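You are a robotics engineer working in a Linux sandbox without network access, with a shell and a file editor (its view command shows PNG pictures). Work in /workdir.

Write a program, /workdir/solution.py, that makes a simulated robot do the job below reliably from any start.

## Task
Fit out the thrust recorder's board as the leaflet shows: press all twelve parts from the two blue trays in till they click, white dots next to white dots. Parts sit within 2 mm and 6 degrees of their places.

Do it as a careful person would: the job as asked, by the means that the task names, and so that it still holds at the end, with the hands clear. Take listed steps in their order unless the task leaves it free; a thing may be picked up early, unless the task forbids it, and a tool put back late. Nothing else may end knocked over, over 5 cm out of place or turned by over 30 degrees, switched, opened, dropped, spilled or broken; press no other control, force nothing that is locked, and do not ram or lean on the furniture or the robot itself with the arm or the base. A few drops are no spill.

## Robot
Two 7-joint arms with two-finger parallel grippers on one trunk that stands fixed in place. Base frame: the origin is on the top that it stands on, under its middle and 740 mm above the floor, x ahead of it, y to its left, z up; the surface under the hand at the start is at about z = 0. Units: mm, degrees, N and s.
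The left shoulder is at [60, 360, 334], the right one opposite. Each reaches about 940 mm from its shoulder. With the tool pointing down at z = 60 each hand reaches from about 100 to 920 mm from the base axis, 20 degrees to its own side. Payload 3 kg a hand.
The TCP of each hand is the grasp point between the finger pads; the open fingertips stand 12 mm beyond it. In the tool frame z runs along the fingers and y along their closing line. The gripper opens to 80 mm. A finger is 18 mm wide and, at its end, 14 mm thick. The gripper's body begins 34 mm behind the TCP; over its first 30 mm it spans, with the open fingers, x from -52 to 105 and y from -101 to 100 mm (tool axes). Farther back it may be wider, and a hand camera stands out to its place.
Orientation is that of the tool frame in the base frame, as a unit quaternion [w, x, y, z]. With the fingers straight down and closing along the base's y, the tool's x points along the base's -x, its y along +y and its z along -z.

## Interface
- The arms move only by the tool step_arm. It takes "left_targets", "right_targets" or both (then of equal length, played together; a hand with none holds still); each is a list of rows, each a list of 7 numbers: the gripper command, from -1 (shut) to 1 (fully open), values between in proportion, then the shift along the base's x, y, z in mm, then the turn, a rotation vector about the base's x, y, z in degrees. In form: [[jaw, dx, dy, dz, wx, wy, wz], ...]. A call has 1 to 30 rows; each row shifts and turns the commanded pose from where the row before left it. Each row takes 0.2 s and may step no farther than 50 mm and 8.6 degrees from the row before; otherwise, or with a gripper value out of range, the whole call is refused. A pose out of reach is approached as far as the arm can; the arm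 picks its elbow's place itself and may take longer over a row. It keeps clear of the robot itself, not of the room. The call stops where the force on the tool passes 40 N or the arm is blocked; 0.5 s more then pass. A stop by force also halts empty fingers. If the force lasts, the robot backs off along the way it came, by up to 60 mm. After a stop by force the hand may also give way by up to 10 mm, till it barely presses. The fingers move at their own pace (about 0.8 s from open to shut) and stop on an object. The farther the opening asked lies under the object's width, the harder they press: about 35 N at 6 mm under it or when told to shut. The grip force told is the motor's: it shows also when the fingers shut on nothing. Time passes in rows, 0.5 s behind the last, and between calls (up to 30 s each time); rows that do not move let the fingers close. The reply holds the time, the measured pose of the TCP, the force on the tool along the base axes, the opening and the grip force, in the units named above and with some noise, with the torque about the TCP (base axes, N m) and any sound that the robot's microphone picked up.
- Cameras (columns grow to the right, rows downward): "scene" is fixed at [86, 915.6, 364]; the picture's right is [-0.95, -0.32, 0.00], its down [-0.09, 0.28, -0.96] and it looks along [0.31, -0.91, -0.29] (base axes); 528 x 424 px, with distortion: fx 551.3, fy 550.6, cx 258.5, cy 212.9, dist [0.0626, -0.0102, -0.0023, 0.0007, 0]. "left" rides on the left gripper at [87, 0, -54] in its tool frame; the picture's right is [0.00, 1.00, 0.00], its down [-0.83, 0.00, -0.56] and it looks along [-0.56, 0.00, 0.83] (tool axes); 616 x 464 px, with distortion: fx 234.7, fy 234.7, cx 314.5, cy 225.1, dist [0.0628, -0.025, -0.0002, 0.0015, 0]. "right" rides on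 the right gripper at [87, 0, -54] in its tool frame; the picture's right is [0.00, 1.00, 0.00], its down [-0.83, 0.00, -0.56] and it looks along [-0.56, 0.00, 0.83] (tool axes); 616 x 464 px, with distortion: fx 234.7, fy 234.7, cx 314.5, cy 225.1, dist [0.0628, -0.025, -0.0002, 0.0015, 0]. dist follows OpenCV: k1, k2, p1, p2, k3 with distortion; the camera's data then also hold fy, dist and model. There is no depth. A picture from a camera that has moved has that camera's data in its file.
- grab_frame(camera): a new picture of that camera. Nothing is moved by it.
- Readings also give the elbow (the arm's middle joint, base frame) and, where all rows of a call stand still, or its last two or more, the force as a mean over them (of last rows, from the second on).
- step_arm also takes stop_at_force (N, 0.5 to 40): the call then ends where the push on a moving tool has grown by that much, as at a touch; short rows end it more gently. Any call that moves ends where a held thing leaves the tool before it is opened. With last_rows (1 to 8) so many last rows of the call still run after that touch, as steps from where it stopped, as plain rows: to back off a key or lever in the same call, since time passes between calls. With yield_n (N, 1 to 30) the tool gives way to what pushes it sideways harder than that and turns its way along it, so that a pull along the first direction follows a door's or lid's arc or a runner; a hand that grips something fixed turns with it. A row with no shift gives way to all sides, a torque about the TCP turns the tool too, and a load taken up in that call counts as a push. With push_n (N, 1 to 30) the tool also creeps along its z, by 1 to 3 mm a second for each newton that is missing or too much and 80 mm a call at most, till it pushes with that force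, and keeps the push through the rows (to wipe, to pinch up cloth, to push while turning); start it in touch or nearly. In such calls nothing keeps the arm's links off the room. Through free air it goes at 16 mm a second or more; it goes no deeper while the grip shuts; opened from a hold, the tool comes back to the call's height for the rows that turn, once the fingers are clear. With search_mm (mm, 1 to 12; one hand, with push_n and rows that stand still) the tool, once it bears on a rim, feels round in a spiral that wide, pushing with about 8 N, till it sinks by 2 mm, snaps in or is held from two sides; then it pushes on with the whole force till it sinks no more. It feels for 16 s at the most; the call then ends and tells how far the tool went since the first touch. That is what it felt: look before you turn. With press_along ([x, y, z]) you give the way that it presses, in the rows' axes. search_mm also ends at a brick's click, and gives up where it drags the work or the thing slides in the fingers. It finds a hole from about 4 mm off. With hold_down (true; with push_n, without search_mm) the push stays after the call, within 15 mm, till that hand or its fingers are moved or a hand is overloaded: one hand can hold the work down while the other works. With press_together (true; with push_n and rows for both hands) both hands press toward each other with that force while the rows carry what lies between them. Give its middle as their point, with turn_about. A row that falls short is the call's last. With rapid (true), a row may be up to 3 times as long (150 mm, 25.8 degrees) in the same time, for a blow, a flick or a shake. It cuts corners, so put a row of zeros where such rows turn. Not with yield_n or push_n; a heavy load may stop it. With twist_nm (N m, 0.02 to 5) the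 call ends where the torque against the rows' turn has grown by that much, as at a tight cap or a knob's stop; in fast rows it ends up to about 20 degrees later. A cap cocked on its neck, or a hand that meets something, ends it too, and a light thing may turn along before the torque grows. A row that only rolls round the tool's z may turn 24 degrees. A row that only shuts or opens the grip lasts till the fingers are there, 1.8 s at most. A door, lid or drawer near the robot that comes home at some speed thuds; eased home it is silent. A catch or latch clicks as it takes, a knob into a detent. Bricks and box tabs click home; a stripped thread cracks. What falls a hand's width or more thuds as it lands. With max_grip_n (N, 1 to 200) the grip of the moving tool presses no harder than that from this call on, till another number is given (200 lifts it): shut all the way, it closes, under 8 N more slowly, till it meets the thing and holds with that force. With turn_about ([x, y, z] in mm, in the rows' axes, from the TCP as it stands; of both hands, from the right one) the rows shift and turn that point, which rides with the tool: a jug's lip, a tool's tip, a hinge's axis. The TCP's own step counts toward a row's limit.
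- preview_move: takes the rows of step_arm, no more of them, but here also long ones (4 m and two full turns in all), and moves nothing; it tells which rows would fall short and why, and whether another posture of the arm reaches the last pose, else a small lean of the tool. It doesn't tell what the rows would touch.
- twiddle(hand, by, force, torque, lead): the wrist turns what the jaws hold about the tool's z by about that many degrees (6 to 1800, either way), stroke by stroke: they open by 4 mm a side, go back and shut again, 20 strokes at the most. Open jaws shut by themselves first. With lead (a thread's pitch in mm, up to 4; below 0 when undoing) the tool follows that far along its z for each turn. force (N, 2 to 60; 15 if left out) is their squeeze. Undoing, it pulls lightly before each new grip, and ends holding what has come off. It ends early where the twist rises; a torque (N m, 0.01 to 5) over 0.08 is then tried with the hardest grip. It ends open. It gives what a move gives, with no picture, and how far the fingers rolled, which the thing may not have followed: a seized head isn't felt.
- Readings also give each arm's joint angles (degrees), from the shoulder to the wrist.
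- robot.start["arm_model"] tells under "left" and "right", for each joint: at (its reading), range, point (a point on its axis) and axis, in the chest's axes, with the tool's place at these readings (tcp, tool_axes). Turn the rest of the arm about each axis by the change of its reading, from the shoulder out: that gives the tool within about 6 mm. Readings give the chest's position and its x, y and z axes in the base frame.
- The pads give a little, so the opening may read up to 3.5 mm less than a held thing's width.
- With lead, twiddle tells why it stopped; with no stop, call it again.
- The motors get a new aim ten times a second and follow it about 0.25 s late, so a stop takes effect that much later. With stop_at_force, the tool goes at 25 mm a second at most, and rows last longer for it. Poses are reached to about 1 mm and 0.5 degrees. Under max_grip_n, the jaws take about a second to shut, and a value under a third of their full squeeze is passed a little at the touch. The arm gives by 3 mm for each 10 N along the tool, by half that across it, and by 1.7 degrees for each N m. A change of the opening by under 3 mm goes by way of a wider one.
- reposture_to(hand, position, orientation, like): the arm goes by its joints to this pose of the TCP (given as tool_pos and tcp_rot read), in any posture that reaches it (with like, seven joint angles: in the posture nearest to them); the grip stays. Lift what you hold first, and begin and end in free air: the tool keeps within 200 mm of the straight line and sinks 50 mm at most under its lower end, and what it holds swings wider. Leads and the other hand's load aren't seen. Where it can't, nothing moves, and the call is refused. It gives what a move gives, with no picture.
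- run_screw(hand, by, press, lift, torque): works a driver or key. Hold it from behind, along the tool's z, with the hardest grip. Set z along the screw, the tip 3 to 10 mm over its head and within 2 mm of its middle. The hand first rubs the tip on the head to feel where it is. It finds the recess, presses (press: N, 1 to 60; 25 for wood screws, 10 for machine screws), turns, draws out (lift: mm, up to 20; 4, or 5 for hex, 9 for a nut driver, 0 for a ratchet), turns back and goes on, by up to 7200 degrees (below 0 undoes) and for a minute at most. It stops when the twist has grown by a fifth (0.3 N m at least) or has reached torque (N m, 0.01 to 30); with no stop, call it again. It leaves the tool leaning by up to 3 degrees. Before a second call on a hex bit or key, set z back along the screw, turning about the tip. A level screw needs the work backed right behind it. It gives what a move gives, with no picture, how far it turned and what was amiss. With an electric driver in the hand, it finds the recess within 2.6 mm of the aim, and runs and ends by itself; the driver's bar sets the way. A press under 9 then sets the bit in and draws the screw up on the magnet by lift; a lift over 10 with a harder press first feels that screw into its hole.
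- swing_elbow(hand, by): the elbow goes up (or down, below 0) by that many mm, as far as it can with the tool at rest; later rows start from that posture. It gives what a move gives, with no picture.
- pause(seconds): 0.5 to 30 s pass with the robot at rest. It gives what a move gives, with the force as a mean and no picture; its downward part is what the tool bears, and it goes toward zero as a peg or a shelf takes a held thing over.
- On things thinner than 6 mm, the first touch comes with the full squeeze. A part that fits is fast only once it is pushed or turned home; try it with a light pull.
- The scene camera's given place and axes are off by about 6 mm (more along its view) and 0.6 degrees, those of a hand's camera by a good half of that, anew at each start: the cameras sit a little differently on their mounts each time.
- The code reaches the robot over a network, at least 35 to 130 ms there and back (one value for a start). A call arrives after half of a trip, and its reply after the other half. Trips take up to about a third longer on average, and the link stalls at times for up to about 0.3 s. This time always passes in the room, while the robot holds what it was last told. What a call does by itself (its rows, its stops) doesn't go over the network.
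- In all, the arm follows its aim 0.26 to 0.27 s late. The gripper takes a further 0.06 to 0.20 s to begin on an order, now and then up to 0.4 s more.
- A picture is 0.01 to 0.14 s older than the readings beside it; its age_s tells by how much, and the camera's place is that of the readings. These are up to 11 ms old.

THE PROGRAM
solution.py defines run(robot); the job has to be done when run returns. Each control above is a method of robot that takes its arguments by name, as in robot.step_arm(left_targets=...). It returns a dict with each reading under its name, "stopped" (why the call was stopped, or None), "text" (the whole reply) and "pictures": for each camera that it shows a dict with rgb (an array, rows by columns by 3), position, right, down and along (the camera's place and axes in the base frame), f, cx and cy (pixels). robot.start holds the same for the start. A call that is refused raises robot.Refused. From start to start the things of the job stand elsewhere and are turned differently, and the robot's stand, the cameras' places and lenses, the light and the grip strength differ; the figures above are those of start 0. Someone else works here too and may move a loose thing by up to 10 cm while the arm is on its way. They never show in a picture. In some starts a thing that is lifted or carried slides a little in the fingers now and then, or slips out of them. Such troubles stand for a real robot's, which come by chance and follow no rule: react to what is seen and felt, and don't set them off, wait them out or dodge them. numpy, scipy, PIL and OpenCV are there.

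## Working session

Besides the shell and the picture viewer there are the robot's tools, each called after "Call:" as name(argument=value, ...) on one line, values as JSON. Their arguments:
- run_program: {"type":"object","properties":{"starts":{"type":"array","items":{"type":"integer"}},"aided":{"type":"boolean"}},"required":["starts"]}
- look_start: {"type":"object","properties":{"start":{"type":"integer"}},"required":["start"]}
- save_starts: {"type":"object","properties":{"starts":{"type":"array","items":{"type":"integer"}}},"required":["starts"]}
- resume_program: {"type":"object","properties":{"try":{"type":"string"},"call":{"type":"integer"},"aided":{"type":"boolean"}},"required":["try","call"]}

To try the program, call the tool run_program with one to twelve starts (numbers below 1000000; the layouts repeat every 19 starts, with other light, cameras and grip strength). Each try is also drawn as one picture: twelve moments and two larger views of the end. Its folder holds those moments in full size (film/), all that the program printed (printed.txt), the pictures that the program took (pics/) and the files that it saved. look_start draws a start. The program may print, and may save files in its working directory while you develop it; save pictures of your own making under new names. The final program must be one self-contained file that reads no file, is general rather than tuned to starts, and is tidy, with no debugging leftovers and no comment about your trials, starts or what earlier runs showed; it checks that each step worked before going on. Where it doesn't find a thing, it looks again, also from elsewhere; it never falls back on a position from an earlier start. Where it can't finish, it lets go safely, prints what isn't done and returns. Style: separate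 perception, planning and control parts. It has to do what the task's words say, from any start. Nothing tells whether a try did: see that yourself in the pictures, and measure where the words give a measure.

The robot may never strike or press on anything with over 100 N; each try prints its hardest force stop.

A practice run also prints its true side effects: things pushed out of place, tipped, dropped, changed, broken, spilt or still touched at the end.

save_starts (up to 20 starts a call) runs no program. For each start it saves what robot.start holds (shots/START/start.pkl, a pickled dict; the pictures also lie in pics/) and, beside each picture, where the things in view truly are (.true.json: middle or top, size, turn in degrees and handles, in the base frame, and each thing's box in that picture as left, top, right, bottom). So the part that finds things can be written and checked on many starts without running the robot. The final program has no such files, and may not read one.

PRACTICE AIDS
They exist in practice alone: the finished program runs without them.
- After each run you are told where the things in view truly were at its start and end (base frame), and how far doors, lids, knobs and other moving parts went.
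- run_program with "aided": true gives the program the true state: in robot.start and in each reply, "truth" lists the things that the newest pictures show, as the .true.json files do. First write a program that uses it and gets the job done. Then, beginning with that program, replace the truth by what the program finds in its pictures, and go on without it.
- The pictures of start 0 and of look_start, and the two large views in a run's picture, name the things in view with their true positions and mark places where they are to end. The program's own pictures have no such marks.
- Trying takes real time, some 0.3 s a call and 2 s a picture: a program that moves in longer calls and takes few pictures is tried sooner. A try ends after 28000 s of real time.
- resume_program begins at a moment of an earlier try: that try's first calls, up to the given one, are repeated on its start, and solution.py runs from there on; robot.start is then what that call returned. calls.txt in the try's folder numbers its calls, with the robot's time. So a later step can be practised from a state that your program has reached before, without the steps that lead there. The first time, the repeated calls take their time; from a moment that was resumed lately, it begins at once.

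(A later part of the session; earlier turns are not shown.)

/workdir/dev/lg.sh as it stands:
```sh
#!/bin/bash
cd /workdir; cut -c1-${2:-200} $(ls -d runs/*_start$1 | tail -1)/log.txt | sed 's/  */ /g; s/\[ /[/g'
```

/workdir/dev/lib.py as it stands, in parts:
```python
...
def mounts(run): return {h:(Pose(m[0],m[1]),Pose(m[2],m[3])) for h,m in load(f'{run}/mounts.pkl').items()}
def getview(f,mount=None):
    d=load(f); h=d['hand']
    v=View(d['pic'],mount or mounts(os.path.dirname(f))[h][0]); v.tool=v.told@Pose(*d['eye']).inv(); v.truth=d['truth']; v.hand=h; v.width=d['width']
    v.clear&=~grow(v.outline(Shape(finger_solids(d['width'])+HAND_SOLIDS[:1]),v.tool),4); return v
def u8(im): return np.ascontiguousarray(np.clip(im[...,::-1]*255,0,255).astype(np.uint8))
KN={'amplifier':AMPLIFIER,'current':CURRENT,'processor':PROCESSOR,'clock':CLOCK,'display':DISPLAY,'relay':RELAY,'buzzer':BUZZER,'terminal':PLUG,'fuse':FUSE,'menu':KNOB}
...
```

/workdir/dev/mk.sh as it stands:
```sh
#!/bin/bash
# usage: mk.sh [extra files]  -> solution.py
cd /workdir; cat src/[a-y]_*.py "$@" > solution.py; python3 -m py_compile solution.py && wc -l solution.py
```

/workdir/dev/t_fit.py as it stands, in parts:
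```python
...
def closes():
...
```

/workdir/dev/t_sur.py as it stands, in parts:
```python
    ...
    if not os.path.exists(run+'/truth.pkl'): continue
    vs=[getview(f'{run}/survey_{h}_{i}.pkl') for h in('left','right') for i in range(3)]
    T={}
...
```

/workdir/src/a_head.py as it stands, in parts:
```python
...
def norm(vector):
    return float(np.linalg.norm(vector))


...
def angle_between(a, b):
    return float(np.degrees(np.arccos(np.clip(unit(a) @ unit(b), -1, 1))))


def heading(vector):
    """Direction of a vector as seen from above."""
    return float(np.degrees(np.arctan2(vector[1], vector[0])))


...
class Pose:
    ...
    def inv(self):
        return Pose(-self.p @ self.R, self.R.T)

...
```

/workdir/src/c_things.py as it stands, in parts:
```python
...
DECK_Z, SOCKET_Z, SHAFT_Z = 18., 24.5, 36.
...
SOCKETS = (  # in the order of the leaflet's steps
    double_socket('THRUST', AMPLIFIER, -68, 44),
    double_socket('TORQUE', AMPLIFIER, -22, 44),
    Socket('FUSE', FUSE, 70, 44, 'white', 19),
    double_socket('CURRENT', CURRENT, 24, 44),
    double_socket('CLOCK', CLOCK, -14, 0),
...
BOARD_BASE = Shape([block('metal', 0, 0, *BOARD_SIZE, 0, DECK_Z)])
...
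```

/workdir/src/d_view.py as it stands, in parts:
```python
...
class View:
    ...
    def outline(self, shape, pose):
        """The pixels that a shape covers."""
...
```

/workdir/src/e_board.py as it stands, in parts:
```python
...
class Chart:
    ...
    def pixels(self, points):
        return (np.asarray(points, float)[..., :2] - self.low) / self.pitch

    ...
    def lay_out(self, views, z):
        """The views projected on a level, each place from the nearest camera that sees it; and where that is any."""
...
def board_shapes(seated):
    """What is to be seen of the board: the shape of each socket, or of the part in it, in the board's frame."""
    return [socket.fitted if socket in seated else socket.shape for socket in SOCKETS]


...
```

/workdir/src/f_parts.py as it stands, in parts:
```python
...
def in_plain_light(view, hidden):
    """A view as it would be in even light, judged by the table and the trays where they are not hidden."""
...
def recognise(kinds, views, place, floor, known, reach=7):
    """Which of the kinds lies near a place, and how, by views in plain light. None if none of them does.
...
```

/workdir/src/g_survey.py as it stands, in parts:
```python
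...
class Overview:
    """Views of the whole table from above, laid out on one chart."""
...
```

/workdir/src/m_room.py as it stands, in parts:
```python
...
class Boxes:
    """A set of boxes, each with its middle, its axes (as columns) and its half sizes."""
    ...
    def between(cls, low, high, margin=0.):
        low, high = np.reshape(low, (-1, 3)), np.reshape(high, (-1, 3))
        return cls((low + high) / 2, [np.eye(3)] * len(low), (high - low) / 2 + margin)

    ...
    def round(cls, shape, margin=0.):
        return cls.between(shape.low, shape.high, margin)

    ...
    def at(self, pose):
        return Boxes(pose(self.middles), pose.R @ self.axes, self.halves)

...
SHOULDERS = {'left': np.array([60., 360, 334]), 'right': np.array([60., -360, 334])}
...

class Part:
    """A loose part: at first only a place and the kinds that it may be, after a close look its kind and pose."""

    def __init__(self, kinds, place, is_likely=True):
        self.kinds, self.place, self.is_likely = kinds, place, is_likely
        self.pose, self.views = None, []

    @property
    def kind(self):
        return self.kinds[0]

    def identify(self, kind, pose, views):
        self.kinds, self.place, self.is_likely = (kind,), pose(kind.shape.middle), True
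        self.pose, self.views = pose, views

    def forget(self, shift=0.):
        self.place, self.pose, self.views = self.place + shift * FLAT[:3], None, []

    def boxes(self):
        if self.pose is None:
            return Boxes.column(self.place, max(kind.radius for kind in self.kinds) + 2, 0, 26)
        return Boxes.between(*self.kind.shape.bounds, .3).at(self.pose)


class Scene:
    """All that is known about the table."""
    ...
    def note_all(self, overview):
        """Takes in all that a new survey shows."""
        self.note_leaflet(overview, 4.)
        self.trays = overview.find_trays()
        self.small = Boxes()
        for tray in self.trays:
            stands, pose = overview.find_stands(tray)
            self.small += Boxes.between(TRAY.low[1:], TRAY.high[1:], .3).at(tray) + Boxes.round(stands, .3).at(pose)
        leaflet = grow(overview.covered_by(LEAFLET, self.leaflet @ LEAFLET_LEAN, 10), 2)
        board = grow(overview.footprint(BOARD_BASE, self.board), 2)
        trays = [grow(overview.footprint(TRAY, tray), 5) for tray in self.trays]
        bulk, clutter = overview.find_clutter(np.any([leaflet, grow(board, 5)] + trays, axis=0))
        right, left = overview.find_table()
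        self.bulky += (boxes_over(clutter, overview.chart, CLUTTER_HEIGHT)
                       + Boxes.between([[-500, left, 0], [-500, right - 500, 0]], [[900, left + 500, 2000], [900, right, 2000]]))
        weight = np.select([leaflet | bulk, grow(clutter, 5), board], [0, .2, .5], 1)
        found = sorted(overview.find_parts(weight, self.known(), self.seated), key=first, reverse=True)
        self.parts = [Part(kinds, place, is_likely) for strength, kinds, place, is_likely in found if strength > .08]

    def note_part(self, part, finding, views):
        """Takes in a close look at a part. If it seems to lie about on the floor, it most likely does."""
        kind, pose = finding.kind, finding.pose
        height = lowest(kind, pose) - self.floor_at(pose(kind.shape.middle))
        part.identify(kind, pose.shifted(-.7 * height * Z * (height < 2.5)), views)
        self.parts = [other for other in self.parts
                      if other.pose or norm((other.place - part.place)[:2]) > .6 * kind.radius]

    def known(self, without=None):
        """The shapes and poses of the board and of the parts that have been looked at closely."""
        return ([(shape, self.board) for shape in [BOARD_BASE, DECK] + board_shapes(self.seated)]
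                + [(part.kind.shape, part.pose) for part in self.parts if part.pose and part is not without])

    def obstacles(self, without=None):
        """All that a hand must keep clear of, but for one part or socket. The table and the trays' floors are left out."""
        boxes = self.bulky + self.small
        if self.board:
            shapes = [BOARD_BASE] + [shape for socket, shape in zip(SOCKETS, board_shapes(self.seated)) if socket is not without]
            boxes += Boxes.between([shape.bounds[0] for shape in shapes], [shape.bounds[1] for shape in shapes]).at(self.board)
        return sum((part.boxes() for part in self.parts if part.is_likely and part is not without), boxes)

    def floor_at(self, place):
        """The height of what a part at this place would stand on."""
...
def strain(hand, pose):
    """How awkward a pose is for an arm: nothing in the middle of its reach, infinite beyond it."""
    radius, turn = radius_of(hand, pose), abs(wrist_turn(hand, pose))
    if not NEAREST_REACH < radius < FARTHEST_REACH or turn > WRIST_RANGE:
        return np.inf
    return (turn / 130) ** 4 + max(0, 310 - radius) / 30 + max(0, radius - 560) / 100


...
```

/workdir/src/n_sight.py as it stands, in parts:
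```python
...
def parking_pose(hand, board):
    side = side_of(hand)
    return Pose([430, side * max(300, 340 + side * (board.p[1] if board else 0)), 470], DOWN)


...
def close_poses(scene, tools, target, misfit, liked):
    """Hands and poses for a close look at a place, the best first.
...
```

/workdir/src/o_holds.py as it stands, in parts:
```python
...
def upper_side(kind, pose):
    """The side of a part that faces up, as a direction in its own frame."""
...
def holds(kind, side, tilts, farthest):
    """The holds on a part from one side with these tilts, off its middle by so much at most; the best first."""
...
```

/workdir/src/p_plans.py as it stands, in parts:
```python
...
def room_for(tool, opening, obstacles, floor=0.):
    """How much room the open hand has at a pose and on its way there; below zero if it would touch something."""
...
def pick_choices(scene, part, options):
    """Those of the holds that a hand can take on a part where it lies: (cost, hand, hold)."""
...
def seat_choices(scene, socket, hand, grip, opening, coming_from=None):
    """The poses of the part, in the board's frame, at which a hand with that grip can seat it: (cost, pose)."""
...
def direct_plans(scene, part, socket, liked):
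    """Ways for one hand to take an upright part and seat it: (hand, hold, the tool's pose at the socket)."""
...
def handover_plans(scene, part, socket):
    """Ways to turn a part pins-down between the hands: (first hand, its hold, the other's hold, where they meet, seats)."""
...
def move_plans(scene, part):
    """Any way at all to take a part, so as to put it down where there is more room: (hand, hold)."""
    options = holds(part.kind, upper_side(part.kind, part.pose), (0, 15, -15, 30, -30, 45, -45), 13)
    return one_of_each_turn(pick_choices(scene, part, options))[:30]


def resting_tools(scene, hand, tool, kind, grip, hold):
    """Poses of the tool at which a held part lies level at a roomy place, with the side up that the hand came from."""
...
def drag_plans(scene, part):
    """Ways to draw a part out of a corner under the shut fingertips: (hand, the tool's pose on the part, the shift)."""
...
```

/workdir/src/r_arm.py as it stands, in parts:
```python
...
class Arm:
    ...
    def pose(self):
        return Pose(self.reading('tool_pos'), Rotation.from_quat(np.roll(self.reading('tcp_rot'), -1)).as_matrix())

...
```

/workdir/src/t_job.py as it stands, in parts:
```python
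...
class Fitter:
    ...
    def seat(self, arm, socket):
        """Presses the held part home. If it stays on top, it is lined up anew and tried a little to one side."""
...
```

```bash
cd /workdir/dev; cat t_fit.py | head -14; cat > t_plan.py <<'E'
from lib import *
from t_fit import closes
C={}
for run,nm,fs,vs,t in closes(): C.setdefault(os.path.dirname(fs[0]),[]).append((nm,vs,t))
for run in list(C)[int(sys.argv[1]):int(sys.argv[2])]:
    vs=[getview(f'{run}/survey_{h}_{i}.pkl') for h in('left','right') for i in range(3)]
    sc=Scene(); sc.board=mounts(run)['left'][1]; t0=time.time(); sc.note_all(Overview(vs,sc.board))
    print(run,'%.1fs'%(time.time()-t0),' '.join('%s%s'%(p.kind.name[:4],'' if p.is_likely else '?') for p in sc.parts))
    L=[]
    for nm,vs,t in C[run]:
        kind=KN[nm]; part=min(sc.parts,key=lambda p:norm((p.place-t['centre'])[:2]))
        d=norm((part.place-t['centre'])[:2])
        if d>8 or kind not in part.kinds or not part.is_likely: print('  ?? ',nm,d,part.kinds[0].name,part.is_likely)
        vs=[in_plain_light(v,v.outline(BOARD_BASE,sc.board)) for v in vs]
        f1=recognise(part.kinds,vs[:1],part.place,sc.floor_at(part.place),sc.known(part),10)
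        f=f1 and recognise(part.kinds,vs,f1.pose(f1.kind.shape.middle),sc.floor_at(part.place),sc.known(part))
        if f is None: print('  NONE',nm,f1); continue
        sc.note_part(part,f,vs); L.append(part)
    for part in L:
        sock=[s for s in SOCKETS if s.kind is part.kind][0]; sc.seated=list(SOCKETS[:SOCKETS.index(sock)]); t0=time.time()
        up=upper_side(part.kind,part.pose)
        if up[2]>.7: pl=direct_plans(sc,part,sock,'left'); s='direct %d'%len(pl)
        else: pl=handover_plans(sc,part,sock); s='hand %d'%len(pl)
        if pl: s+=' %s cost %.1f'%(pl[0][0],pl[0][1].cost)
        else:
            pl=move_plans(sc,part); s+=' move %d'%len(pl)
            if pl: s+=' %s cost %.1f rest %s'%(pl[0][0],pl[0][1].cost,next(resting_tools(sc,pl[0][0],part.pose@pl[0][1].tool,part.kind,pl[0][1].tool.inv(),pl[0][1])).p)
            else: s+=' drag %d'%len(drag_plans(sc,part))
        t1=time.time(); n=next(close_poses(sc,{h:parking_pose(h,sc.board) for h in SHOULDERS},part.place,lambda d:angle_between(d,Z),'left'),None)
        if 'cost 0.0' not in s or time.time()-t0>3: print('  ',part.kind.name,part.place.round(),up.round(1),s,'%.1fs look %.1fs'%(t1-t0,time.time()-t1),n and n[0])
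E
export OMP_NUM_THREADS=1 OPENBLAS_NUM_THREADS=1; (python3 t_plan.py 0 5 > /tmp/a.txt 2>&1 &  python3 t_plan.py 5 10 > /tmp/b.txt 2>&1; wait); cat /tmp/a.txt /tmp/b.txt | cut -c1-220
```

```text
from lib import *
def closes():
    for run in ['../runs/007_start0','../runs/007_start4']+sorted(glob.glob('../runs/013_start[23]*')):
        if not os.path.exists(run+'/truth.pkl'): continue
        T=load(run+'/truth.pkl')
        for n,L in T.items():
            for j,t in enumerate(L):
                nm=n.split()[1]; fs=[f'{run}/{nm}{j}_{i}.pkl' for i in (0,1)]
                if nm in KN and all(os.path.exists(f) for f in fs):
                    vs=[getview(f) for f in fs]
                    ts=[u for u in vs[0].truth if u['name']==n]
                    if ts and vs[0].hand==vs[1].hand: yield run[-2:],nm,fs,vs,min(ts,key=lambda u:norm(np.subtract(u['centre'],t['centre'])))
if __name__=='__main__':
    out=[]
../runs/007_start0 12.6s ampl ampl rela ampl ampl curr fuse knob proc cloc knob disp knob? ampl? curr? knob? knob? fuse? cloc? ampl? disp? proc? ampl? fuse? fuse? cloc? proc? curr? rela? rela? curr? disp? disp? rela? clo
  NONE display Finding(kind=<lib.Kind object at 0x7f591f2ec770>, pose=<lib.Pose object at 0x7f591c277a10>, strength=5.005417309670782, margin=0.13704263829785912)
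   processor [183. 145.   6.] [0. 0. 1.] direct 1 left cost 1.0 0.2s look 0.4s left
   amplifier [451. 245.   9.] [0. 0. 1.] direct 0 move 17 left cost 1.2 rest [230.22  94.33  16.06] 0.8s look 0.4s left
   amplifier [ 242. -243.    5.] [0. 0. 1.] direct 0 move 10 left cost 0.5 rest [230.   -88.66  16.06] 0.7s look 0.4s left
   current module [482. -83.   6.] [0. 0. 1.] direct 0 move 2 right cost 5.2 rest [220.22 -59.85  16.45] 0.9s look 0.6s left
   knob [204.  28.   7.] [0. 0. 1.] direct 12 left cost 0.0 2.5s look 0.5s left
../runs/007_start4 9.6s ampl rela ampl knob cloc ampl ampl curr proc knob fuse disp knob? ampl? disp? knob? cloc? disp? curr? knob? ampl? rela? proc? ampl? proc? rela? fuse? fuse? cloc? fuse? cloc? disp? rela? curr? curr
   amplifier [ 486. -297.    5.] [0. 0. 1.] direct 0 move 13 right cost 1.2 rest [227.88 -48.29  16.03] 0.7s look 0.4s left
   current module [ 409. -274.   10.] [0. 0. 1.] direct 6 right cost 2.6 0.2s look 0.6s left
   clock module [298. 263.  10.] [0. 0. 1.] direct 0 move 15 right cost 1.5 rest [230.01  95.58  16.03] 1.0s look 0.7s left
   relay [468. 128.  10.] [0. 0. 1.] direct 3 left cost 1.0 0.3s look 0.4s left
   buzzer [381. 172.   7.] [0. 0. 1.] direct 8 left cost 0.8 1.3s look 0.5s left
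../runs/013_start20 9.2s rela ampl curr ampl ampl proc knob ampl knob cloc disp fuse knob? rela? knob? ampl? knob? proc? ampl? curr? ampl? disp? proc? fuse? fuse? rela? rela? cloc? fuse? curr? disp? disp? curr? cloc? clo
  ??  amplifier 0.5081708242797512 display False
  NONE amplifier None
   processor [278. 115.  10.] [0. 0. 1.] direct 0 move 0 drag 60 1.5s look 0.4s left
   amplifier [ 450. -302.    9.] [0. 0. 1.] direct 0 move 25 right cost 2.8 rest [196.02   3.77  16.37] 0.7s look 0.4s left
   current module [ 352. -407.   10.] [0. 0. 1.] direct 6 right cost 2.1 0.1s look 0.4s right
   clock module [312. 347.   6.] [0. 0. 1.] direct 0 move 0 drag 45 1.5s look 0.5s left
   buzzer [462. 287.  10.] [0. 1. 0.] hand 0 move 0 drag 60 2.4s look 0.4s left
   fuse [478. -59.   8.] [0. 0. 1.] direct 2 left cost 3.0 0.2s look 0.4s left
   terminal plug [271.  46.   5.] [0. 1. 0.] hand 32 right cost 1.0 0.2s look 0.4s left
../runs/013_start21 7.4s ampl knob ampl curr cloc rela ampl fuse ampl proc disp knob knob? knob? knob? disp? ampl? fuse? cloc? proc? disp? curr? disp? cloc? fuse? curr? ampl? ampl? proc? curr? fuse? cloc? rela? rela?
   amplifier [ 308. -190.    9.] [0. 0. 1.] direct 0 move 21 left cost 2.0 rest [189.92 -12.46  16.09] 0.8s look 0.3s left
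   current module [ 242. -231.    6.] [0. 0. 1.] direct 4 left cost 2.6 0.1s look 0.4s left
   clock module [307. 404.   6.] [0. 0. 1.] direct 1 right cost 3.1 0.0s look 0.4s left
   display [529. 278.   5.] [0. 0. 1.] direct 3 left cost 0.5 0.1s look 0.4s left
   fuse [ 365. -180.    6.] [0. 1. 0.] hand 0 move 2 right cost 11.3 rest [219.28  24.55  15.04] 0.6s look 0.4s left
   knob [ 475. -126.    7.] [0. 0. 1.] direct 12 right cost 0.0 2.9s look 0.4s left
../runs/013_start22 7.4s rela ampl ampl ampl ampl curr knob proc cloc fuse knob disp knob? knob? knob? rela? ampl? fuse? rela? fuse? fuse? ampl? ampl? proc? curr? proc? cloc? disp? disp? disp? cloc? cloc? curr? rela? cur
   processor [394. 181.  10.] [0. 0. 1.] direct 4 left cost 1.0 0.1s look 0.3s left
   amplifier [ 197. -190.    5.] [0. 0. 1.] direct 0 move 15 left cost 0.5 rest [ 370.   -265.91   20.18] 0.7s look 0.4s left
   current module [ 264. -319.   10.] [0. 0. 1.] direct 5 left cost 1.8 0.2s look 0.4s left
   clock module [177. -41.   6.] [0. 0. 1.] direct 9 left cost 1.3 0.2s look 0.4s left
   display [195.  46.   5.] [0. 0. 1.] direct 12 left cost 0.5 0.2s look 0.4s left
   buzzer [411. 236.  11.] [0. 0. 1.] direct 12 left cost 0.8 1.4s look 0.4s left
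   fuse [ 268. -440.    8.] [0. 0. 1.] direct 0 move 4 right cost 5.8 rest [313.52 131.29  28.97] 0.7s look 0.4s right
   terminal plug [171. -13.   5.] [0. 1. 0.] hand 0 move 10 right cost 1.8 rest [310.55 149.2   18.  ] 1.0s look 0.6s left
../runs/013_start23 12.7s ampl rela knob ampl ampl curr cloc ampl knob fuse proc disp knob? knob? ampl? knob? curr? ampl? disp? rela? disp? cloc? proc? cloc? proc? fuse? fuse? ampl? fuse? disp? cloc? curr? rela? rela? cu
   processor [193. 234.   6.] [0. 0. 1.] direct 0 move 4 right cost 0.5 rest [210.    90.71  15.7 ] 0.6s look 0.4s left
   amplifier [ 488. -297.    5.] [0. 0. 1.] direct 0 move 13 right cost 0.5 rest [230.   -69.29  15.7 ] 0.8s look 0.4s left
   current module [ 409. -275.   10.] [0. 0. 1.] direct 6 right cost 1.8 0.2s look 0.4s left
   clock module [297. 266.  12.] [0. 0. 1.] direct 1 right cost 1.0 0.1s look 0.4s left
   relay [466. 130.   9.] [0. 0. 1.] direct 3 left cost 1.0 0.2s look 0.4s left
   buzzer [379. 174.   6.] [0. 0. 1.] direct 8 left cost 0.8 1.2s look 0.4s left
   knob [ 223. -263.    6.] [0. 0. 1.] direct 12 left cost 0.0 2.8s look 0.6s left
../runs/013_start27 9.4s ampl ampl curr rela knob fuse ampl cloc ampl proc knob disp knob? knob? ampl? curr? knob? fuse? ampl? fuse? fuse? ampl? disp? disp? cloc? proc? proc? cloc? curr? rela? cloc? curr? rela? rela? dis
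   amplifier [ 280. -238.    9.] [0. 0. 1.] direct 0 move 26 left cost 0.5 rest [330.   153.83  20.14] 1.1s look 0.6s left
   current module [ 452. -415.    6.] [0. 0. 1.] direct 4 right cost 1.8 0.2s look 0.6s left
   relay [ 398. -274.   14.] [0. 0. 1.] direct 9 right cost 1.2 0.5s look 0.6s left
   fuse [ 222. -226.    6.] [0. 1. 0.] hand 0 move 0 drag 36 2.1s look 0.6s left
   knob [ 488. -365.    7.] [0. 0. 1.] direct 12 right cost 0.0 2.7s look 0.4s left
../runs/013_start29 8.3s ampl rela knob ampl ampl curr cloc ampl proc disp fuse knob knob? ampl? knob? knob? disp? ampl? cloc? fuse? ampl? curr? proc? disp? fuse? fuse? curr? rela? rela? curr? cloc? rela? disp? cloc? pro
  ??  relay 0.3437015803616532 current module False
  NONE relay None
   amplifier [ 387. -353.    9.] [0. 0. 1.] direct 0 move 4 right cost 4.1 rest [269.49 -85.94  16.18] 0.6s look 0.4s left
   current module [ 358. -215.   10.] [0. 0. 1.] direct 10 right cost 1.8 0.2s look 0.4s left
   buzzer [294. 338.  11.] [0. 0. 1.] direct 12 right cost 0.8 1.4s look 0.4s left
   terminal plug [ 235. -230.    5.] [-0. -1. -0.] hand 0 move 10 left cost 6.2 rest [ 230.51 -103.91   12.08] 1.2s look 0.4s left
   knob [ 325. -172.   11.] [0. 0. 1.] direct 12 left cost 0.8 2.6s look 0.5s left
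../runs/013_start33 7.7s rela ampl ampl knob curr cloc ampl ampl proc knob fuse disp knob? ampl? knob? knob? rela? rela? ampl? disp? proc? rela? curr? fuse? fuse? cloc? ampl? proc? cloc? disp? fuse? curr? disp? cloc? cur
  ??  amplifier 1.5193286689466394 display False
  NONE amplifier None
  ??  menu 48.74572441314879 relay False
  NONE menu None
   clock module [202. 104.   5.] [0. 0. 1.] direct 9 left cost 1.3 0.2s look 0.5s left
   display [430. 370.   9.] [0. 0. 1.] direct 4 left cost 1.2 0.1s look 0.4s left
   terminal plug [472. 131.   5.] [0. 1. 0.] hand 0 move 8 left cost 7.2 rest [250.01  57.96  20.99] 1.3s look 0.6s left
```

```bash
cd /workdir/dev; cat > t_pl2.py <<'E'
from lib import *
from t_fit import closes
def build(tag):
    L=[(nm,fs,vs,t) for run,nm,fs,vs,t in closes() if run==tag]; run=os.path.dirname(L[0][1][0])
    vs=[getview(f'{run}/survey_{h}_{i}.pkl') for h in('left','right') for i in range(3)]
    sc=Scene(); sc.board=mounts(run)['left'][1]; o=Overview(vs,sc.board); sc.note_all(o); P={}
    for nm,fs,vs,t in L:
        part=min((p for p in sc.parts if KN[nm] in p.kinds),key=lambda p:norm((p.place-t['centre'])[:2]))
        vs=[in_plain_light(v,v.outline(BOARD_BASE,sc.board)) for v in vs]
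        f1=recognise(part.kinds,vs[:1],part.place,sc.floor_at(part.place),sc.known(part),10)
        f=f1 and recognise(part.kinds,vs,f1.pose(f1.kind.shape.middle),sc.floor_at(part.place),sc.known(part))
        if f is None: print('NONE',nm,f1 and f1.pose(f1.kind.shape.middle),t['centre']); continue
        sc.note_part(part,f,vs); P.setdefault(nm,[]).append(part)
    return sc,o,P
def drawscene(sc,o,extra=(),out='/workdir/dev/v.png',scale=1.5):
    im=u8(o.chart.lay_out(o.views,5)[0]); im=cv2.resize(im,None,fx=scale,fy=scale)
    for B,col in [(sc.obstacles(),(0,0,255))]+[(e,(0,255,0)) for e in extra]:
        for m,a,h in zip(B.middles,B.axes,B.halves):
            c=m+(np.array(list(itertools.product((-1,1),repeat=3)))*h)@a.T
            cv2.polylines(im,[cv2.convexHull(np.int32(o.chart.pixels(c)*scale))],True,col)
    cv2.imwrite(out,np.ascontiguousarray(im.transpose(1,0,2)[::-1,::-1]))
if __name__=='__main__':
    sc,o,P=build(sys.argv[1]); drawscene(sc,o)
    part=P['amplifier'][0]
    for cost,hand,hold in pick_choices(sc,part,holds(part.kind,Z,(0,12,-12),3))[:8]:
        tool=sc.board@SOCKETS[0].seat@hold.tool
        print(cost,hand,hold.opening,strain(hand,tool),room_for(tool,hold.opening,sc.obstacles(SOCKETS[0])))
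    print(sc.leaflet.p,sc.board.p,heading(sc.board.R[:,0]))
E
export OMP_NUM_THREADS=1; python3 t_pl2.py 20
```

```text
1.897089897889031 left 28 0.40209489398536513 6.300000000000005
1.9522826443568284 left 28 0.39702414880879067 6.300000000000002
2.0401081449800564 right 28 0.11003979270231566 6.300000000000005
2.048186515132362 right 28 0.112288710743492 6.300000000000002
2.5650571157042164 left 24 0.40209489398536513 6.300000000000002
2.6162607871335983 right 28 0.11369834962091428 5.300000000000004
2.6853438026762566 left 28 0.11978748760652219 6.300000000000005
2.708075362795242 right 24 0.11003979270231566 6.300000000000002
[516.25 -30.59   0.  ] [338.06 -79.09  -0.43] -3.0108473571869983
```

View /workdir/dev/v.png

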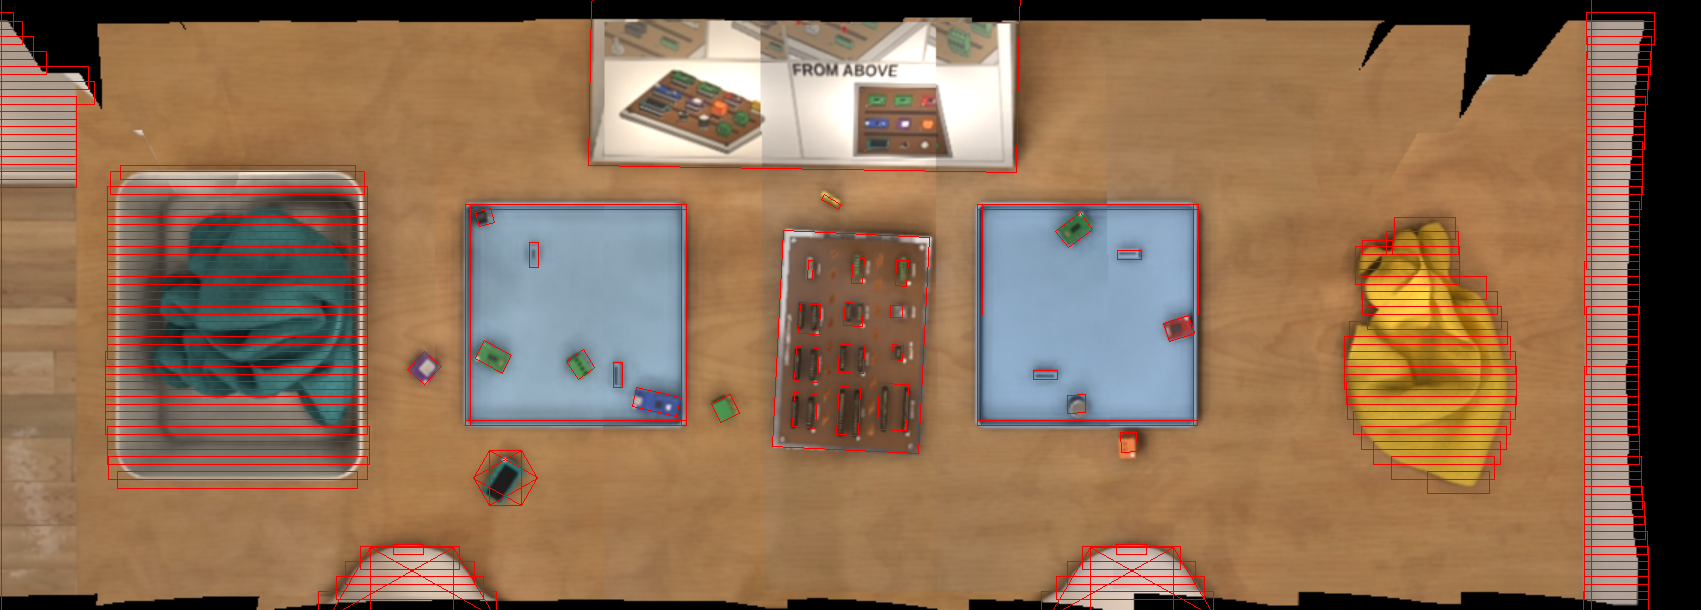

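```bash
cd /workdir/dev; cat > t_x.py <<'E'
from t_pl2 import *
sc,o,P=build('t0')
for part in P['amplifier']:
    print(part.place,len(direct_plans(sc,part,SOCKETS[0],'left')),part.kind.name,[s.label for s in SOCKETS if s.kind is part.kind])
    for cost,hand,hold in pick_choices(sc,part,holds(part.kind,Z,(0,12,-12),3))[:3]:
        tool=sc.board@SOCKETS[0].seat@hold.tool
        print(cost,hand,hold.opening,strain(hand,tool),room_for(tool,hold.opening,sc.obstacles(SOCKETS[0])),seat_choices(sc,SOCKETS[0],hand,hold.tool.inv(),hold.opening))
E
export OMP_NUM_THREADS=1; python3 t_x.py
```

```text
NONE display [477.61 102.26   5.2 ] [479.0, 103.0, 6.0]
[450.95 245.23   8.77] 0 amplifier ['THRUST', 'TORQUE']
1.3718849416836738 left 38 0.15388467721519178 -0.20000000000000107 []
1.646952035595917 left 38 0.33063222380056195 -0.20000000000000107 []
1.8187370238756397 left 38 0.1521827794679132 -0.19999999999999396 []
[ 241.57 -242.95    4.62] 0 amplifier ['THRUST', 'TORQUE']
1.2541574072860562 left 38 0.3336755502614622 -0.19999999999999396 []
1.836147545351941 left 38 0.1521827794679132 -0.19999999999999396 []
1.9936531292024222 left 38 0.33063222380056195 -0.20000000000000107 []
```

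```bash
cd /workdir; cat > dev/ed.py <<'E'
def sub(f,a,b):
    f='/workdir/'+(f if '/' in f else 'src/'+f); s=open(f).read(); assert s.count(a)==1,(f,s.count(a),a); open(f,'w').write(s.replace(a,b))
E
cd dev; python3 - <<'E'
from ed import sub
sub('m_room.py','''            shapes = [BOARD_BASE] + [shape for socket, shape in zip(SOCKETS, board_shapes(self.seated)) if socket is not without]
            boxes += Boxes.between([shape.bounds[0] for shape in shapes], [shape.bounds[1] for shape in shapes]).at(self.board)
''','''            bounds = np.array([BOARD_BASE.bounds] + [standing_bounds(shape) for socket, shape
                                                     in zip(SOCKETS, board_shapes(self.seated)) if socket is not without])
            boxes += Boxes.between(bounds[:, 0], bounds[:, 1]).at(self.board)
''')
sub('m_room.py','''class Part:''','''def standing_bounds(shape):
    """The bounds of what stands up from the deck in a socket's shape."""
    tall = shape.high[:, 2] > DECK_Z
    return shape.low[tall].min(0), shape.high[tall].max(0)


class Part:''')
sub('m_room.py','''for strength, kinds, place, is_likely in found if strength > .08]''','''for strength, kinds, place, is_likely in found
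                      if strength > (.08 if is_likely else .2)]''')
E
cd ..; dev/mk.sh dev/z_log.py
```

```text
2332 solution.py
```

Call:
run_program(starts=[0], aided=true)

```text
start 0: the program ran to its end; ended at 2220 s after 1411 calls; force stops 0; side effects: none; picture: runs/014_start0/film.png
truly, at the start (base frame, mm): recorder carrier board middle [356.0, 4.0, 18.0], turned -94.0 degrees; blue processor module middle [183.0, 145.0, 6.0], turned 132.0 degrees; green amplifier module middle [452.0, 246.0, 9.0], turned -74.0 degrees; green amplifier module middle [242.0, -242.0, 5.0], turned -92.0 degrees; red current module middle [481.0, -83.0, 6.0], turned 45.0 degrees; purple clock module middle [255.0, 399.0, 6.0], turned 114.0 degrees; teal display module middle [479.0, 103.0, 6.0], turned -38.0 degrees; orange relay middle [471.0, -32.0, 10.0], turned -156.0 degrees; black buzzer middle [492.0, 25.0, 8.0], turned 59.0 degrees; yellow fuse middle [346.0, -340.0, 6.0], turned -39.0 degrees; green terminal plug middle [405.0, -263.0, 10.0], turned -103.0 degrees; green terminal plug middle [382.0, 196.0, 10.0], turned 71.0 degrees; silver menu knob middle [205.0, 29.0, 8.0], turned 47.0 degrees; thrust recorder leaflet middle [615.0, -10.0, 133.0], turned -90.0 degrees; blue parts tray middle [365.0, -265.0, 7.0], turned -90.0 degrees; yellow duster middle [341.0, -594.0, 17.0]
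truly, at the end (base frame, mm): recorder carrier board middle [356.0, 4.0, 18.0], turned -94.0 degrees; blue processor module middle [361.0, 70.0, 26.0], turned -93.0 degrees; green amplifier module middle [402.0, 23.0, 26.0], turned -94.0 degrees; green amplifier module middle [405.0, 68.0, 28.0], turned -92.0 degrees; red current module middle [398.0, -24.0, 29.0], turned -95.0 degrees; purple clock module middle [357.0, 17.0, 28.0], turned -94.0 degrees; teal display module middle [480.0, 104.0, 6.0], turned -38.0 degrees; orange relay middle [354.0, -26.0, 30.0], turned -94.0 degrees; black buzzer middle [313.0, 13.0, 27.0], turned -94.0 degrees; yellow fuse middle [395.0, -69.0, 28.0], turned 86.0 degrees; green terminal plug middle [405.0, -262.0, 10.0], turned -103.0 degrees; green terminal plug middle [382.0, 196.0, 10.0], turned 71.0 degrees; silver menu knob middle [205.0, 29.0, 8.0], turned 47.0 degrees
TORQUE: the amplifier cannot be brought to its socket as it is held
RELAY: no relay is to be seen
RELAY: no relay is to be seen
BUZZER: the buzzer is not seen in its socket
BUZZER: the fingers met something above the buzzer
BUZZER: no buzzer is to be seen
BUZZER: no buzzer is to be seen
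BUZZER: no camera gets a close look at [ 113. -400.   20.]
BUZZER: the fingers met something above the buzzer
BUZZER: the buzzer is no longer where it was
BUZZER: no buzzer is to be seen
BUZZER: no buzzer is to be seen
giving up on BUZZER
not done: BUZZER, DISPLAY, MOTOR, POWER, MENU
```

```bash
cd /workdir; dev/lg.sh 0 230 | head -150
```

```text
 16 search_board 0.35 [358. 2. 0.] -94 
 16 search_board 0.40 [353. 6. 0.] -94 
 35 calibrate 6 views [-0.88 0.4 3.71] [-0.23 -0.19 0.07] board [355.74 3.73 -0.23] -94.2 misfit 1.13 (10s)
 56 calibrate 6 views [0.74 -1.18 0.91] [0.17 -0.08 -0.1 ] board [354.79 2.74 -1.21] -94.1 misfit 0.94 (10s)
 77 follow_board False 0.36 [0. 0. 0. 0.] 
 77 search_board 0.34 [355. 3. 0.] -95 
 77 search_board 0.41 [355. 3. 0.] -95 
 77 note_all leaflet [521. -10. 0.] trays [[365.0, -265.0], [364.0, 244.0]]
 ampl[244, -241] ampl[451, 247] rela[470, -34] curr[480, -83] ampl[403, -263] ampl[384, 194] fuse[344, -341] knob[204, 29] proc[182, 146] cloc[256, 397] knob[492, 25] disp[476, 103] knob[196, 128]? curr[468, -95]? knob[402, -
 77 ===== THRUST t=109 cpu=43
 80 pv left hand would fall short: row 15, 16 (row 15: the arm would meet the robot's body; short by 3.0 mm and 1.0 degrees; no clear posture reaches the last pose from here; it
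 81 pv left hand would fall short: row 16 (row 16: the arm would meet the robot's body; short by 66.0 mm and 0.0 degrees; no clear posture reaches the last pose from here; it do
 82 pv left hand would fall short: row 14, 15, 16, 17 (row 14: the arm would meet the other arm; short by 29.0 mm and 8.0 degrees; no clear posture reaches the last pose from he
 83 pv left hand would fall short: row 15, 16, 17, 18, 19 (row 15: the arm would meet the other arm; short by 16.0 mm and 5.0 degrees; no clear posture reaches the last pose fro
 84 pv left hand would fall short: row 16 (row 16: the arm would meet the robot's body; short by 41.0 mm and 3.0 degrees; no clear posture reaches the last pose from here; it do
 85 pv left hand would fall short: row 16 (row 16: the arm would meet the robot's body; short by 47.0 mm and 3.0 degrees; no clear posture reaches the last pose from here; it do
 89 recognise 1v amplifier [241.8 -242.9 5.1] y-92 up[0. 0. 1.] low-0.3 s5.7 m0.24 TRUE d[-0.2 -0.9 0.1] dyaw 0 tilt 0 
 92 recognise 2v amplifier [241.7 -243.1 4.5] y-92 up[0. 0. 1.] low-0.9 s4.2 m0.17 TRUE d[-0.3 -1.1 -0.5] dyaw 0 tilt 0 
 93 pick left [241.7 -243.1 15.7] y-182 t0 in part [0. 0. 16.8] open 34 cost 1.8
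 97 refit 3v [-0.1 0. 0.5 0.1] s3.3 TRUE d[-0.5 -1. -0.3] dyaw 0 tilt 0 
 101 ease_in short 0.0 off [0.1 0.7 -0. ] F [-0.5 -0.5 -0.7] 
 103 grip w 28.8/30.0 F [0.8 -0.7 0.5] 
 107 fit_grip [1. -0.1 0. -0. -0.2 -0.6] marks [-206, -53] TRUE d[-1. -1.3 -0.6] dyaw 1 tilt 1 
 107 follow_board True 0.42 [-1.5 -1. -0.4 0.9] 
 110 fit_grip [-2.8 -0.2 1.9 1. -5.3 2.5] marks [-215, 65] TRUE d[-3.9 -1.4 -2.7] dyaw -2 tilt 0 
 110 follow_board True 0.41 [-0. -0.4 -0.2 0.1] 
 113 fit_grip [-1.4 -0.2 1.1 1.1 -1.5 1.5] marks [-167, 23] TRUE d[-4.6 -1. -4.2] dyaw -3 tilt 6 
 113 follow_board True 0.43 [0.6 0.6 0.4 -0.2] 
 128 press False [403.7 67.5 38.4] y-181 t8 6.7/-1 5.6/-1 4.6/-1 3.0/0 2.7/2 2.2/7 1.9/9 2.0/11 1.9/14 1.8/17 1.4/22 1.9/7 side [-0.9 2. ] F [-0. -1.] 
 132 fit_grip [0.1 -0. 0. 0.1 0. 0.2] marks [-123, -11] TRUE d[-4.4 -1.4 -3.9] dyaw -3 tilt 7 
 132 follow_board True 0.45 [0.2 -0. 0.1 -0.1] 
 149 press False [404. 67.3 38.6] y-181 t8 6.3/0 5.3/-0 4.1/0 3.3/2 3.1/2 2.9/6 -0.1/3 -0.1/7 -0.1/9 -0.2/12 -0.2/15 -0.2/19 -0.3/21 -0.1/6 side [1.7 1. ] F [5. -1.] 
 153 fit_grip [-0.1 -0. 0. 0.1 -0. 0.1] marks [-106, -26] TRUE d[-4.5 -1.4 -4.1] dyaw -3 tilt 7 
 153 follow_board True 0.45 [0.1 0.1 0. -0. ] 
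 172 stop stopped in row 2 (left hand): the force on the tool changed by as much as was asked; the commanded pose now li
 172 press True [402.6 67.4 38.6] y-181 t8 6.1/-0 5.0/1 3.9/-2 3.0/0 2.4/0 2.0/5 1.1/8 1.0/11 0.7/12 0.2/16 -0.2/19 -0.3/24 -0.2/6 side [-0.5 -0.9] F [-5. -7.] 
 175 refit 1v [-2.5 -0.5 0.1 1.5] s3.1 TRUE d[-3. -1.5 -4.2] dyaw -1 tilt 7 
 178 follow_board True 0.47 [0.3 0.3 -0. 0. ] 
 178 refit 1v [-0.9 -0.8 0. 1.6] s5.1 TRUE d[-1.2 -1.4 -4.2] dyaw -0 tilt 7 
 178 ===== TORQUE t=247 cpu=58
 181 recognise 1v amplifier [451. 244.9 8.6] y-74 up[0. -0. 1.] low3.3 s3.5 m0.19 TRUE d[-1. -1.1 -0.4] dyaw -0 tilt 0 
 184 recognise 2v amplifier [451.1 244.9 8.8] y-74 up[0. -0. 1.] low3.4 s3.5 m0.19 TRUE d[-0.9 -1.1 -0.2] dyaw -0 tilt 0 (5s)
 185 pick left [448.2 244.1 19.8] y16 t0 in part [-0. -3. 16.8] open 34 cost 2.6
 188 refit 3v [-0.1 0.1 0.3 0. ] s4.8 TRUE d[-1. -1. -0.4] dyaw -0 tilt 0 
 191 ease_in short -0.1 off [-0. -1. 0.1] F [-0.6 0.4 0.8] 
 193 grip w 29.3/30.0 F [-0.4 -0.2 -0.6] 
 197 fit_grip [-1.9 -0.5 1. 0.2 -4.4 0.1] marks [-64, 51] TRUE d[0.3 -0.7 -1.9] dyaw -1 tilt 0 
 197 follow_board True 0.38 [0.3 0.3 0. -0.1] 
 197 !!! SETBACK in seat the amplifier cannot be brought to its socket as it is held
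 201 fit_grip [-2.5 -0.1 1.5 -0.1 -2. -1.1] marks [-39, -146] TRUE d[-0.9 -3.5 -3.9] dyaw 0 tilt 5 
 203 stop stopped in row 8 (left hand): the force on the tool changed by as much as was asked; the commanded pose now li
 205 put_down [230. -28. 4.] 
 207 make_safe done 
 229 follow_board True 0.39 [0.3 0.3 -0.1 -0. ] 
 229 note_all leaflet [521. -10. 0.] trays [[364.0, 244.0], [365.0, -265.0]]
 rela[470, -34] ampl[234, -28] ampl[403, -263] ampl[384, 194] curr[480, -83] fuse[344, -341] knob[202, 29] proc[181, 146] cloc[256, 397] knob[492, 25] disp[476, 103] knob[601, 608]? knob[196, 128]? curr[468, -95]? fuse[418, -
 229 ===== TORQUE t=316 cpu=78
 232 recognise 1v amplifier [233.3 -26. 5.1] y175 up[0. -0. 1.] low-0.2 s5.5 m0.19 TRUE d[0.3 0. 0.1] dyaw -0 tilt 0 
 235 recognise 2v amplifier [233.3 -26. 5.7] y174 up[-0. -0. 1.] low0.4 s4.0 m0.16 TRUE d[0.3 -0. 0.7] dyaw -1 tilt 0 
 235 recognise 2v knob [204.9 28.7 8.1] y20 up[-0. -0. 1.] low0.8 s1.4 m0.42 TRUE d[-0.1 -0.3 0.1] dyaw -27 tilt 0 
 236 pick right [233.3 -26. 16.8] y-6 t0 in part [0. 0. 16.8] open 28 cost 0.0
 240 refit 3v [-0.1 -0.2 0.4 0.2] s4.5 TRUE d[0.2 -0.2 0.7] dyaw -0 tilt 0 
 246 ease_in short -0.2 off [0.4 -0.4 0.2] F [-0.2 0.5 -0.1] 
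 248 grip w 18.8/20.0 F [-0.7 0.2 0.1] 
 252 fit_grip [-0.1 0.1 0. -0.2 0.1 -0.2] marks [322, -148] TRUE d[-0.3 0.4 0.1] dyaw -0 tilt 0 
 252 follow_board True 0.45 [0.2 0.6 -0. -0. ] 
 262 heard: snap
 264 press True [401.4 22.2 35.9] y86 t0 6.2/2 5.3/2 4.6/6 4.4/5 3.7/7 3.4/10 1.1/8 1.1/11 1.1/2 side [-0.3 -0.2] F [1. 1.] 
 267 refit 1v [0.5 1.6 0. -0.3] s3.8 TRUE d[-0.1 1.1 -1.3] dyaw -1 tilt 0 
 267 ===== FUSE t=384 cpu=88
 270 recognise 1v fuse [346.5 -339.2 7.8] y-40 up[-0. 1. 0.] low5.3 s3.9 m0.42 TRUE d[0.5 0.8 1.8] dyaw -1 tilt 87 
 273 recognise 2v fuse [346.6 -339.2 6.2] y-39 up[-0. 1. 0.] low3.7 s3.5 m0.32 TRUE d[0.6 0.8 0.2] dyaw -0 tilt 87 
 278 pick left [351.2 -333.6 16.6] y-129 t0 in part [0. 10.4 1.3] open 27 cost 0.0
 282 refit 1v [-0.4 -0.7 -0. 0.7] s3.5 TRUE d[0.3 0. 0.3] dyaw 0 tilt 87 
 285 ease_in short -0.4 off [-1.6 0.6 0.4] F [0.5 -0.1 -0.3] 
 287 grip w 17.3/19.0 F [-0.6 -0.5 0.4] 
 288 hand_over [400. 0. 140.] [400. -16.9 156.9] y90 t45
 291 fit_grip [-1.6 0. 3.2 0.6 -4.2 1.5] marks [0, 0] TRUE d[-0.4 -4.4 -0.3] dyaw -1 tilt 42 
 301 fit_offered [0.2 3.3 0.5 -0.2 0.6 1.6] facing 0 
 303 stop stopped in row 3 (right hand): the force on the tool changed by as much as was asked (hand on the other arm); 
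 304 ease_in short 0.5 off [0.5 0.3 -0.5] F [-0.3 0. 0.3] 
 306 grip w 18.0/19.0 F [1. -0.2 0.3] 
 314 fit_grip [-1.6 -0. 2.1 -0.1 -2.9 -0.1] marks [0, 0] TRUE d[-1. -0.1 -0.8] dyaw -0 tilt 2 
 314 follow_board True 0.49 [0.1 0. 0.3 -0.1] 
 326 heard: snap
 328 press True [395.2 -69.4 46.1] y-184 t3 6.0/0 5.1/0 4.2/2 3.5/3 2.7/4 1.9/6 1.3/8 1.1/8 0.4/8 -1.8/8 -1.8/9 -1.8/3 side [-0.5 -0.2] F [-1. 2.] 
 331 refit 1v [0.6 -0.2 -0. 1.6] s3.3 TRUE d[0.1 -0.4 0.2] dyaw 1 tilt 1 
 331 ===== CURRENT t=470 cpu=94
 334 recognise 1v current module [481.4 -82.6 8.3] y45 up[0. -0. 1.] low2.0 s4.3 m0.42 TRUE d[0.4 0.4 2.3] dyaw -0 tilt 0 
 337 recognise 2v current module [481.3 -82.6 6.4] y45 up[0. -0. 1.] low0.1 s4.4 m0.40 TRUE d[0.3 0.4 0.4] dyaw 0 tilt 0 
 337 recognise 2v None relay [470. -34. 10.] 
 338 drag right [481.3 -82.6 24.5] y0 t0 [-19.8 -19.8 0. ]
 343 refit 3v [0.1 -0.1 0.4 -0.1] s4.2 TRUE d[0.4 0.3 0.5] dyaw 0 tilt 0 
 349 stop stopped in row 4 (right hand): the force on the tool changed by as much as was asked; the commanded pose now l
 350 ease_in short 3.4 off [0. -0.3 -3.4] F [-0.4 -0.8 -0.1] 
 353 ===== CURRENT t=506 cpu=100
 356 recognise 1v current module [463.5 -101.8 6.1] y45 up[0. -0. 1.] low-0.2 s4.8 m0.55 TRUE d[0.5 0.2 0.1] dyaw 0 tilt 0 
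 359 recognise 2v current module [463.4 -101.9 6.4] y45 up[0. -0. 1.] low0.1 s4.2 m0.45 TRUE d[0.4 0.1 0.4] dyaw -0 tilt 0 
 359 recognise 2v None relay [470. -34. 10.] 
 360 pick right [460. -105.4 17.3] y-135 t12 in part [-4.9 0. 17.4] open 26 cost 1.8
 364 refit 3v [-0.1 -0. 0.2 -0.1] s3.7 TRUE d[0.3 0. 0.3] dyaw -0 tilt 0 
 367 ease_in short -0.1 off [-0.2 0.1 0.1] F [0. 0. -0.6] 
 369 grip w 17.3/18.0 F [-0.1 0.8 -0.5] 
 373 fit_grip [-1.6 0.1 0.7 -0.7 -0.6 -0.2] marks [401, -71] TRUE d[-0.1 1.6 -0.7] dyaw -0 tilt 0 
 373 follow_board True 0.37 [0.6 0.6 0.7 -0.3] 
 393 stop stopped in row 2 (right hand): the force on the tool changed by as much as was asked; the commanded pose now l
 393 press True [398.3 -19.2 38.5] y85 t12 6.4/-0 5.0/-0 4.2/1 3.6/2 2.7/3 2.4/4 2.2/6 0.9/7 0.2/9 0.2/11 0.1/16 0.1/16 0.1/21 0.1/1 side [-0.7 -0. ] F [9. 2.] 
 396 refit 1v [-0. 0.7 0. -0.3] s3.4 TRUE d[0.2 1.7 -2.5] dyaw 0 tilt 1 
 396 ===== CLOCK t=568 cpu=108
 401 recognise 1v clock module [254.4 398.5 4.1] y114 up[-0. 0. 1.] low-2.1 s4.4 m0.31 TRUE d[-0.6 -0.5 -1.9] dyaw -0 tilt 0 
 404 recognise 2v clock module [254.4 398.5 5.4] y113 up[-0. 0. 1.] low-0.9 s3.7 m0.31 TRUE d[-0.6 -0.5 -0.6] dyaw -1 tilt 0 
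 407 pv right hand would fall short: row 3, 4 (row 3: the arm would meet the other arm; short by 77.0 mm and 7.0 degrees; another posture of the arm reaches the last pose)
 408 pv right hand would fall short: row 3, 4 (row 3: the arm would meet the other arm; short by 112.0 mm and 11.0 degrees; no clear posture reaches the last pose from here; it d
 409 pick left [256.9 392.6 15.6] y-67 t45 in part [-6.4 0. 16.6] open 30 cost 3.8
 413 refit 3v [-0.1 -0.1 0. 0.2] s4.3 TRUE d[-0.7 -0.7 -0.8] dyaw -0 tilt 0 
 416 ease_in short -0.1 off [-0.2 -0.5 -0.1] F [0. 1.2 -1.3] 
 418 grip w 21.2/22.0 F [0.1 -0.1 0.1] 
 424 fit_grip [-0.3 -0.8 1.1 0.6 -7.1 2.3] marks [660, -183] TRUE d[-1. -1.2 -3.2] dyaw -1 tilt 0 
 426 stop stopped in row 7 (left hand): the force on the tool changed by as much as was asked; the commanded pose now li
 428 put_down [230. -48. 5.] 
 428 ===== CLOCK t=619 cpu=114
 431 recognise 1v clock module [230.7 -48.8 4.1] y39 up[-0. 0. 1.] low-2.2 s5.3 m0.20 TRUE d[-0.3 -0.8 -1.9] dyaw -0 tilt 0 
 434 recognise 2v clock module [230.8 -48.7 5.8] y39 up[-0. -0. 1.] low-0.4 s2.9 m0.23 TRUE d[-0.2 -0.7 -0.2] dyaw -0 tilt 0 
 438 pick right [230.8 -48.7 15.8] y-141 t0 in part [0. 0. 16.8] open 30 cost 0.0
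 443 refit 1v [-0.2 0.7 0. -0. ] s4.0 TRUE d[-0.4 0. -0.7] dyaw -0 tilt 0 
 448 ease_in short -0.3 off [-0.5 -0.8 0.3] F [0.7 -1. 0.8] 
 450 grip w 21.4/22.0 F [-0.2 0.1 0.1] 
 454 fit_grip [-0.7 -0.1 -0. -0. 0.5 0.1] marks [195, -11] TRUE d[0.6 1.1 -0.2] dyaw -0 tilt 1 
 454 follow_board True 0.41 [-0.3 -0.5 0.5 0.3] 
 472 stop stopped in row 2 (right hand): the force on the tool changed by as much as was asked; the commanded pose now l
 472 press True [356.8 17.7 36.2] y86 t1 6.5/1 5.9/0 5.0/1 3.4/2 3.3/4 2.7/5 2.3/7 1.5/8 1.1/11 1.0/13 1.0/20 1.0/2 side [-0.8 -0. ] F [4. -3.] 
 475 refit 1v [0.3 1.6 0. -0.2] s2.0 TRUE d[0.4 2.5 -1.9] dyaw -1 tilt 1 
 475 ===== CPU t=691 cpu=120
 476 pv right hand would fall short: row 5, 6, 7, 8, 9 (row 5: joint 1, 2 at its end (1 is at the shoulder); short by 34.0 mm and 4.0 degrees; another posture of the arm reaches 
 477 pv right hand would fall short: row 6, 7, 8, 9, 10, 11 (row 6: joint 1 at its end (1 is at the shoulder); short by 13.0 mm and 2.0 degrees; another posture of the arm reache
 478 pv right hand would fall short: row 9, 10, 11, 12, 13, 14, 15, 16 (row 9: joint 1 at its end (1 is at the shoulder); short by 20.0 mm and 2.0 degrees; another posture of the
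 481 recognise 1v processor [182.5 144.9 12.1] y131 up[-0. -0. 1.] low5.6 s4.9 m0.31 TRUE d[-0.5 -0.1 6.1] dyaw -1 tilt 0 
 484 recognise 2v processor [182.5 145.1 6.6] y132 up[-0. -0. 1.] low0.2 s4.9 m0.33 TRUE d[-0.5 0.1 0.6] dyaw -0 tilt 0 
 485 pick right [182.5 145.1 16.7] y42 t0 in part [0. 0. 16.8] open 48 cost 1.8
 489 refit 3v [0.1 -0.2 0.3 -0.6] s4.1 TRUE d[-0.4 -0.1 0.7] dyaw -1 tilt 0 
 493 ease_in short 0.5 off [0.1 0.4 -0.5] F [0.5 1. 0. ] 
 495 grip w 42.9/44.0 F [0.4 -0.6 -0.1] 
 499 fit_grip [-1.5 -0.1 1.1 0.1 -0.3 1. ] marks [0, -106] TRUE d[-1.9 -0.2 -0.3] dyaw -1 tilt 1 
 499 follow_board True 0.39 [-0.6 -0.3 0.2 -0.1] 
 513 heard: snap
 515 press True [361.8 69.4 37.9] y-183 t1 5.5/0 5.0/2 3.5/4 3.1/4 3.1/6 2.3/6 1.4/7 0.9/9 -0.2/8 -0.6/9 -0.6/1 side [-0.8 -0.5] F [-5. 1.] 
 518 refit 1v [0.7 0.5 -0. -0.4] s3.3 TRUE d[0.2 -0. 0. ] dyaw -2 tilt 1 
 518 ===== RELAY t=754 cpu=130
 521 recognise 1v None relay [470. -34. 10.] 
 542 follow_board True 0.46 [-0.5 -1.3 0.1 0.1] 
```

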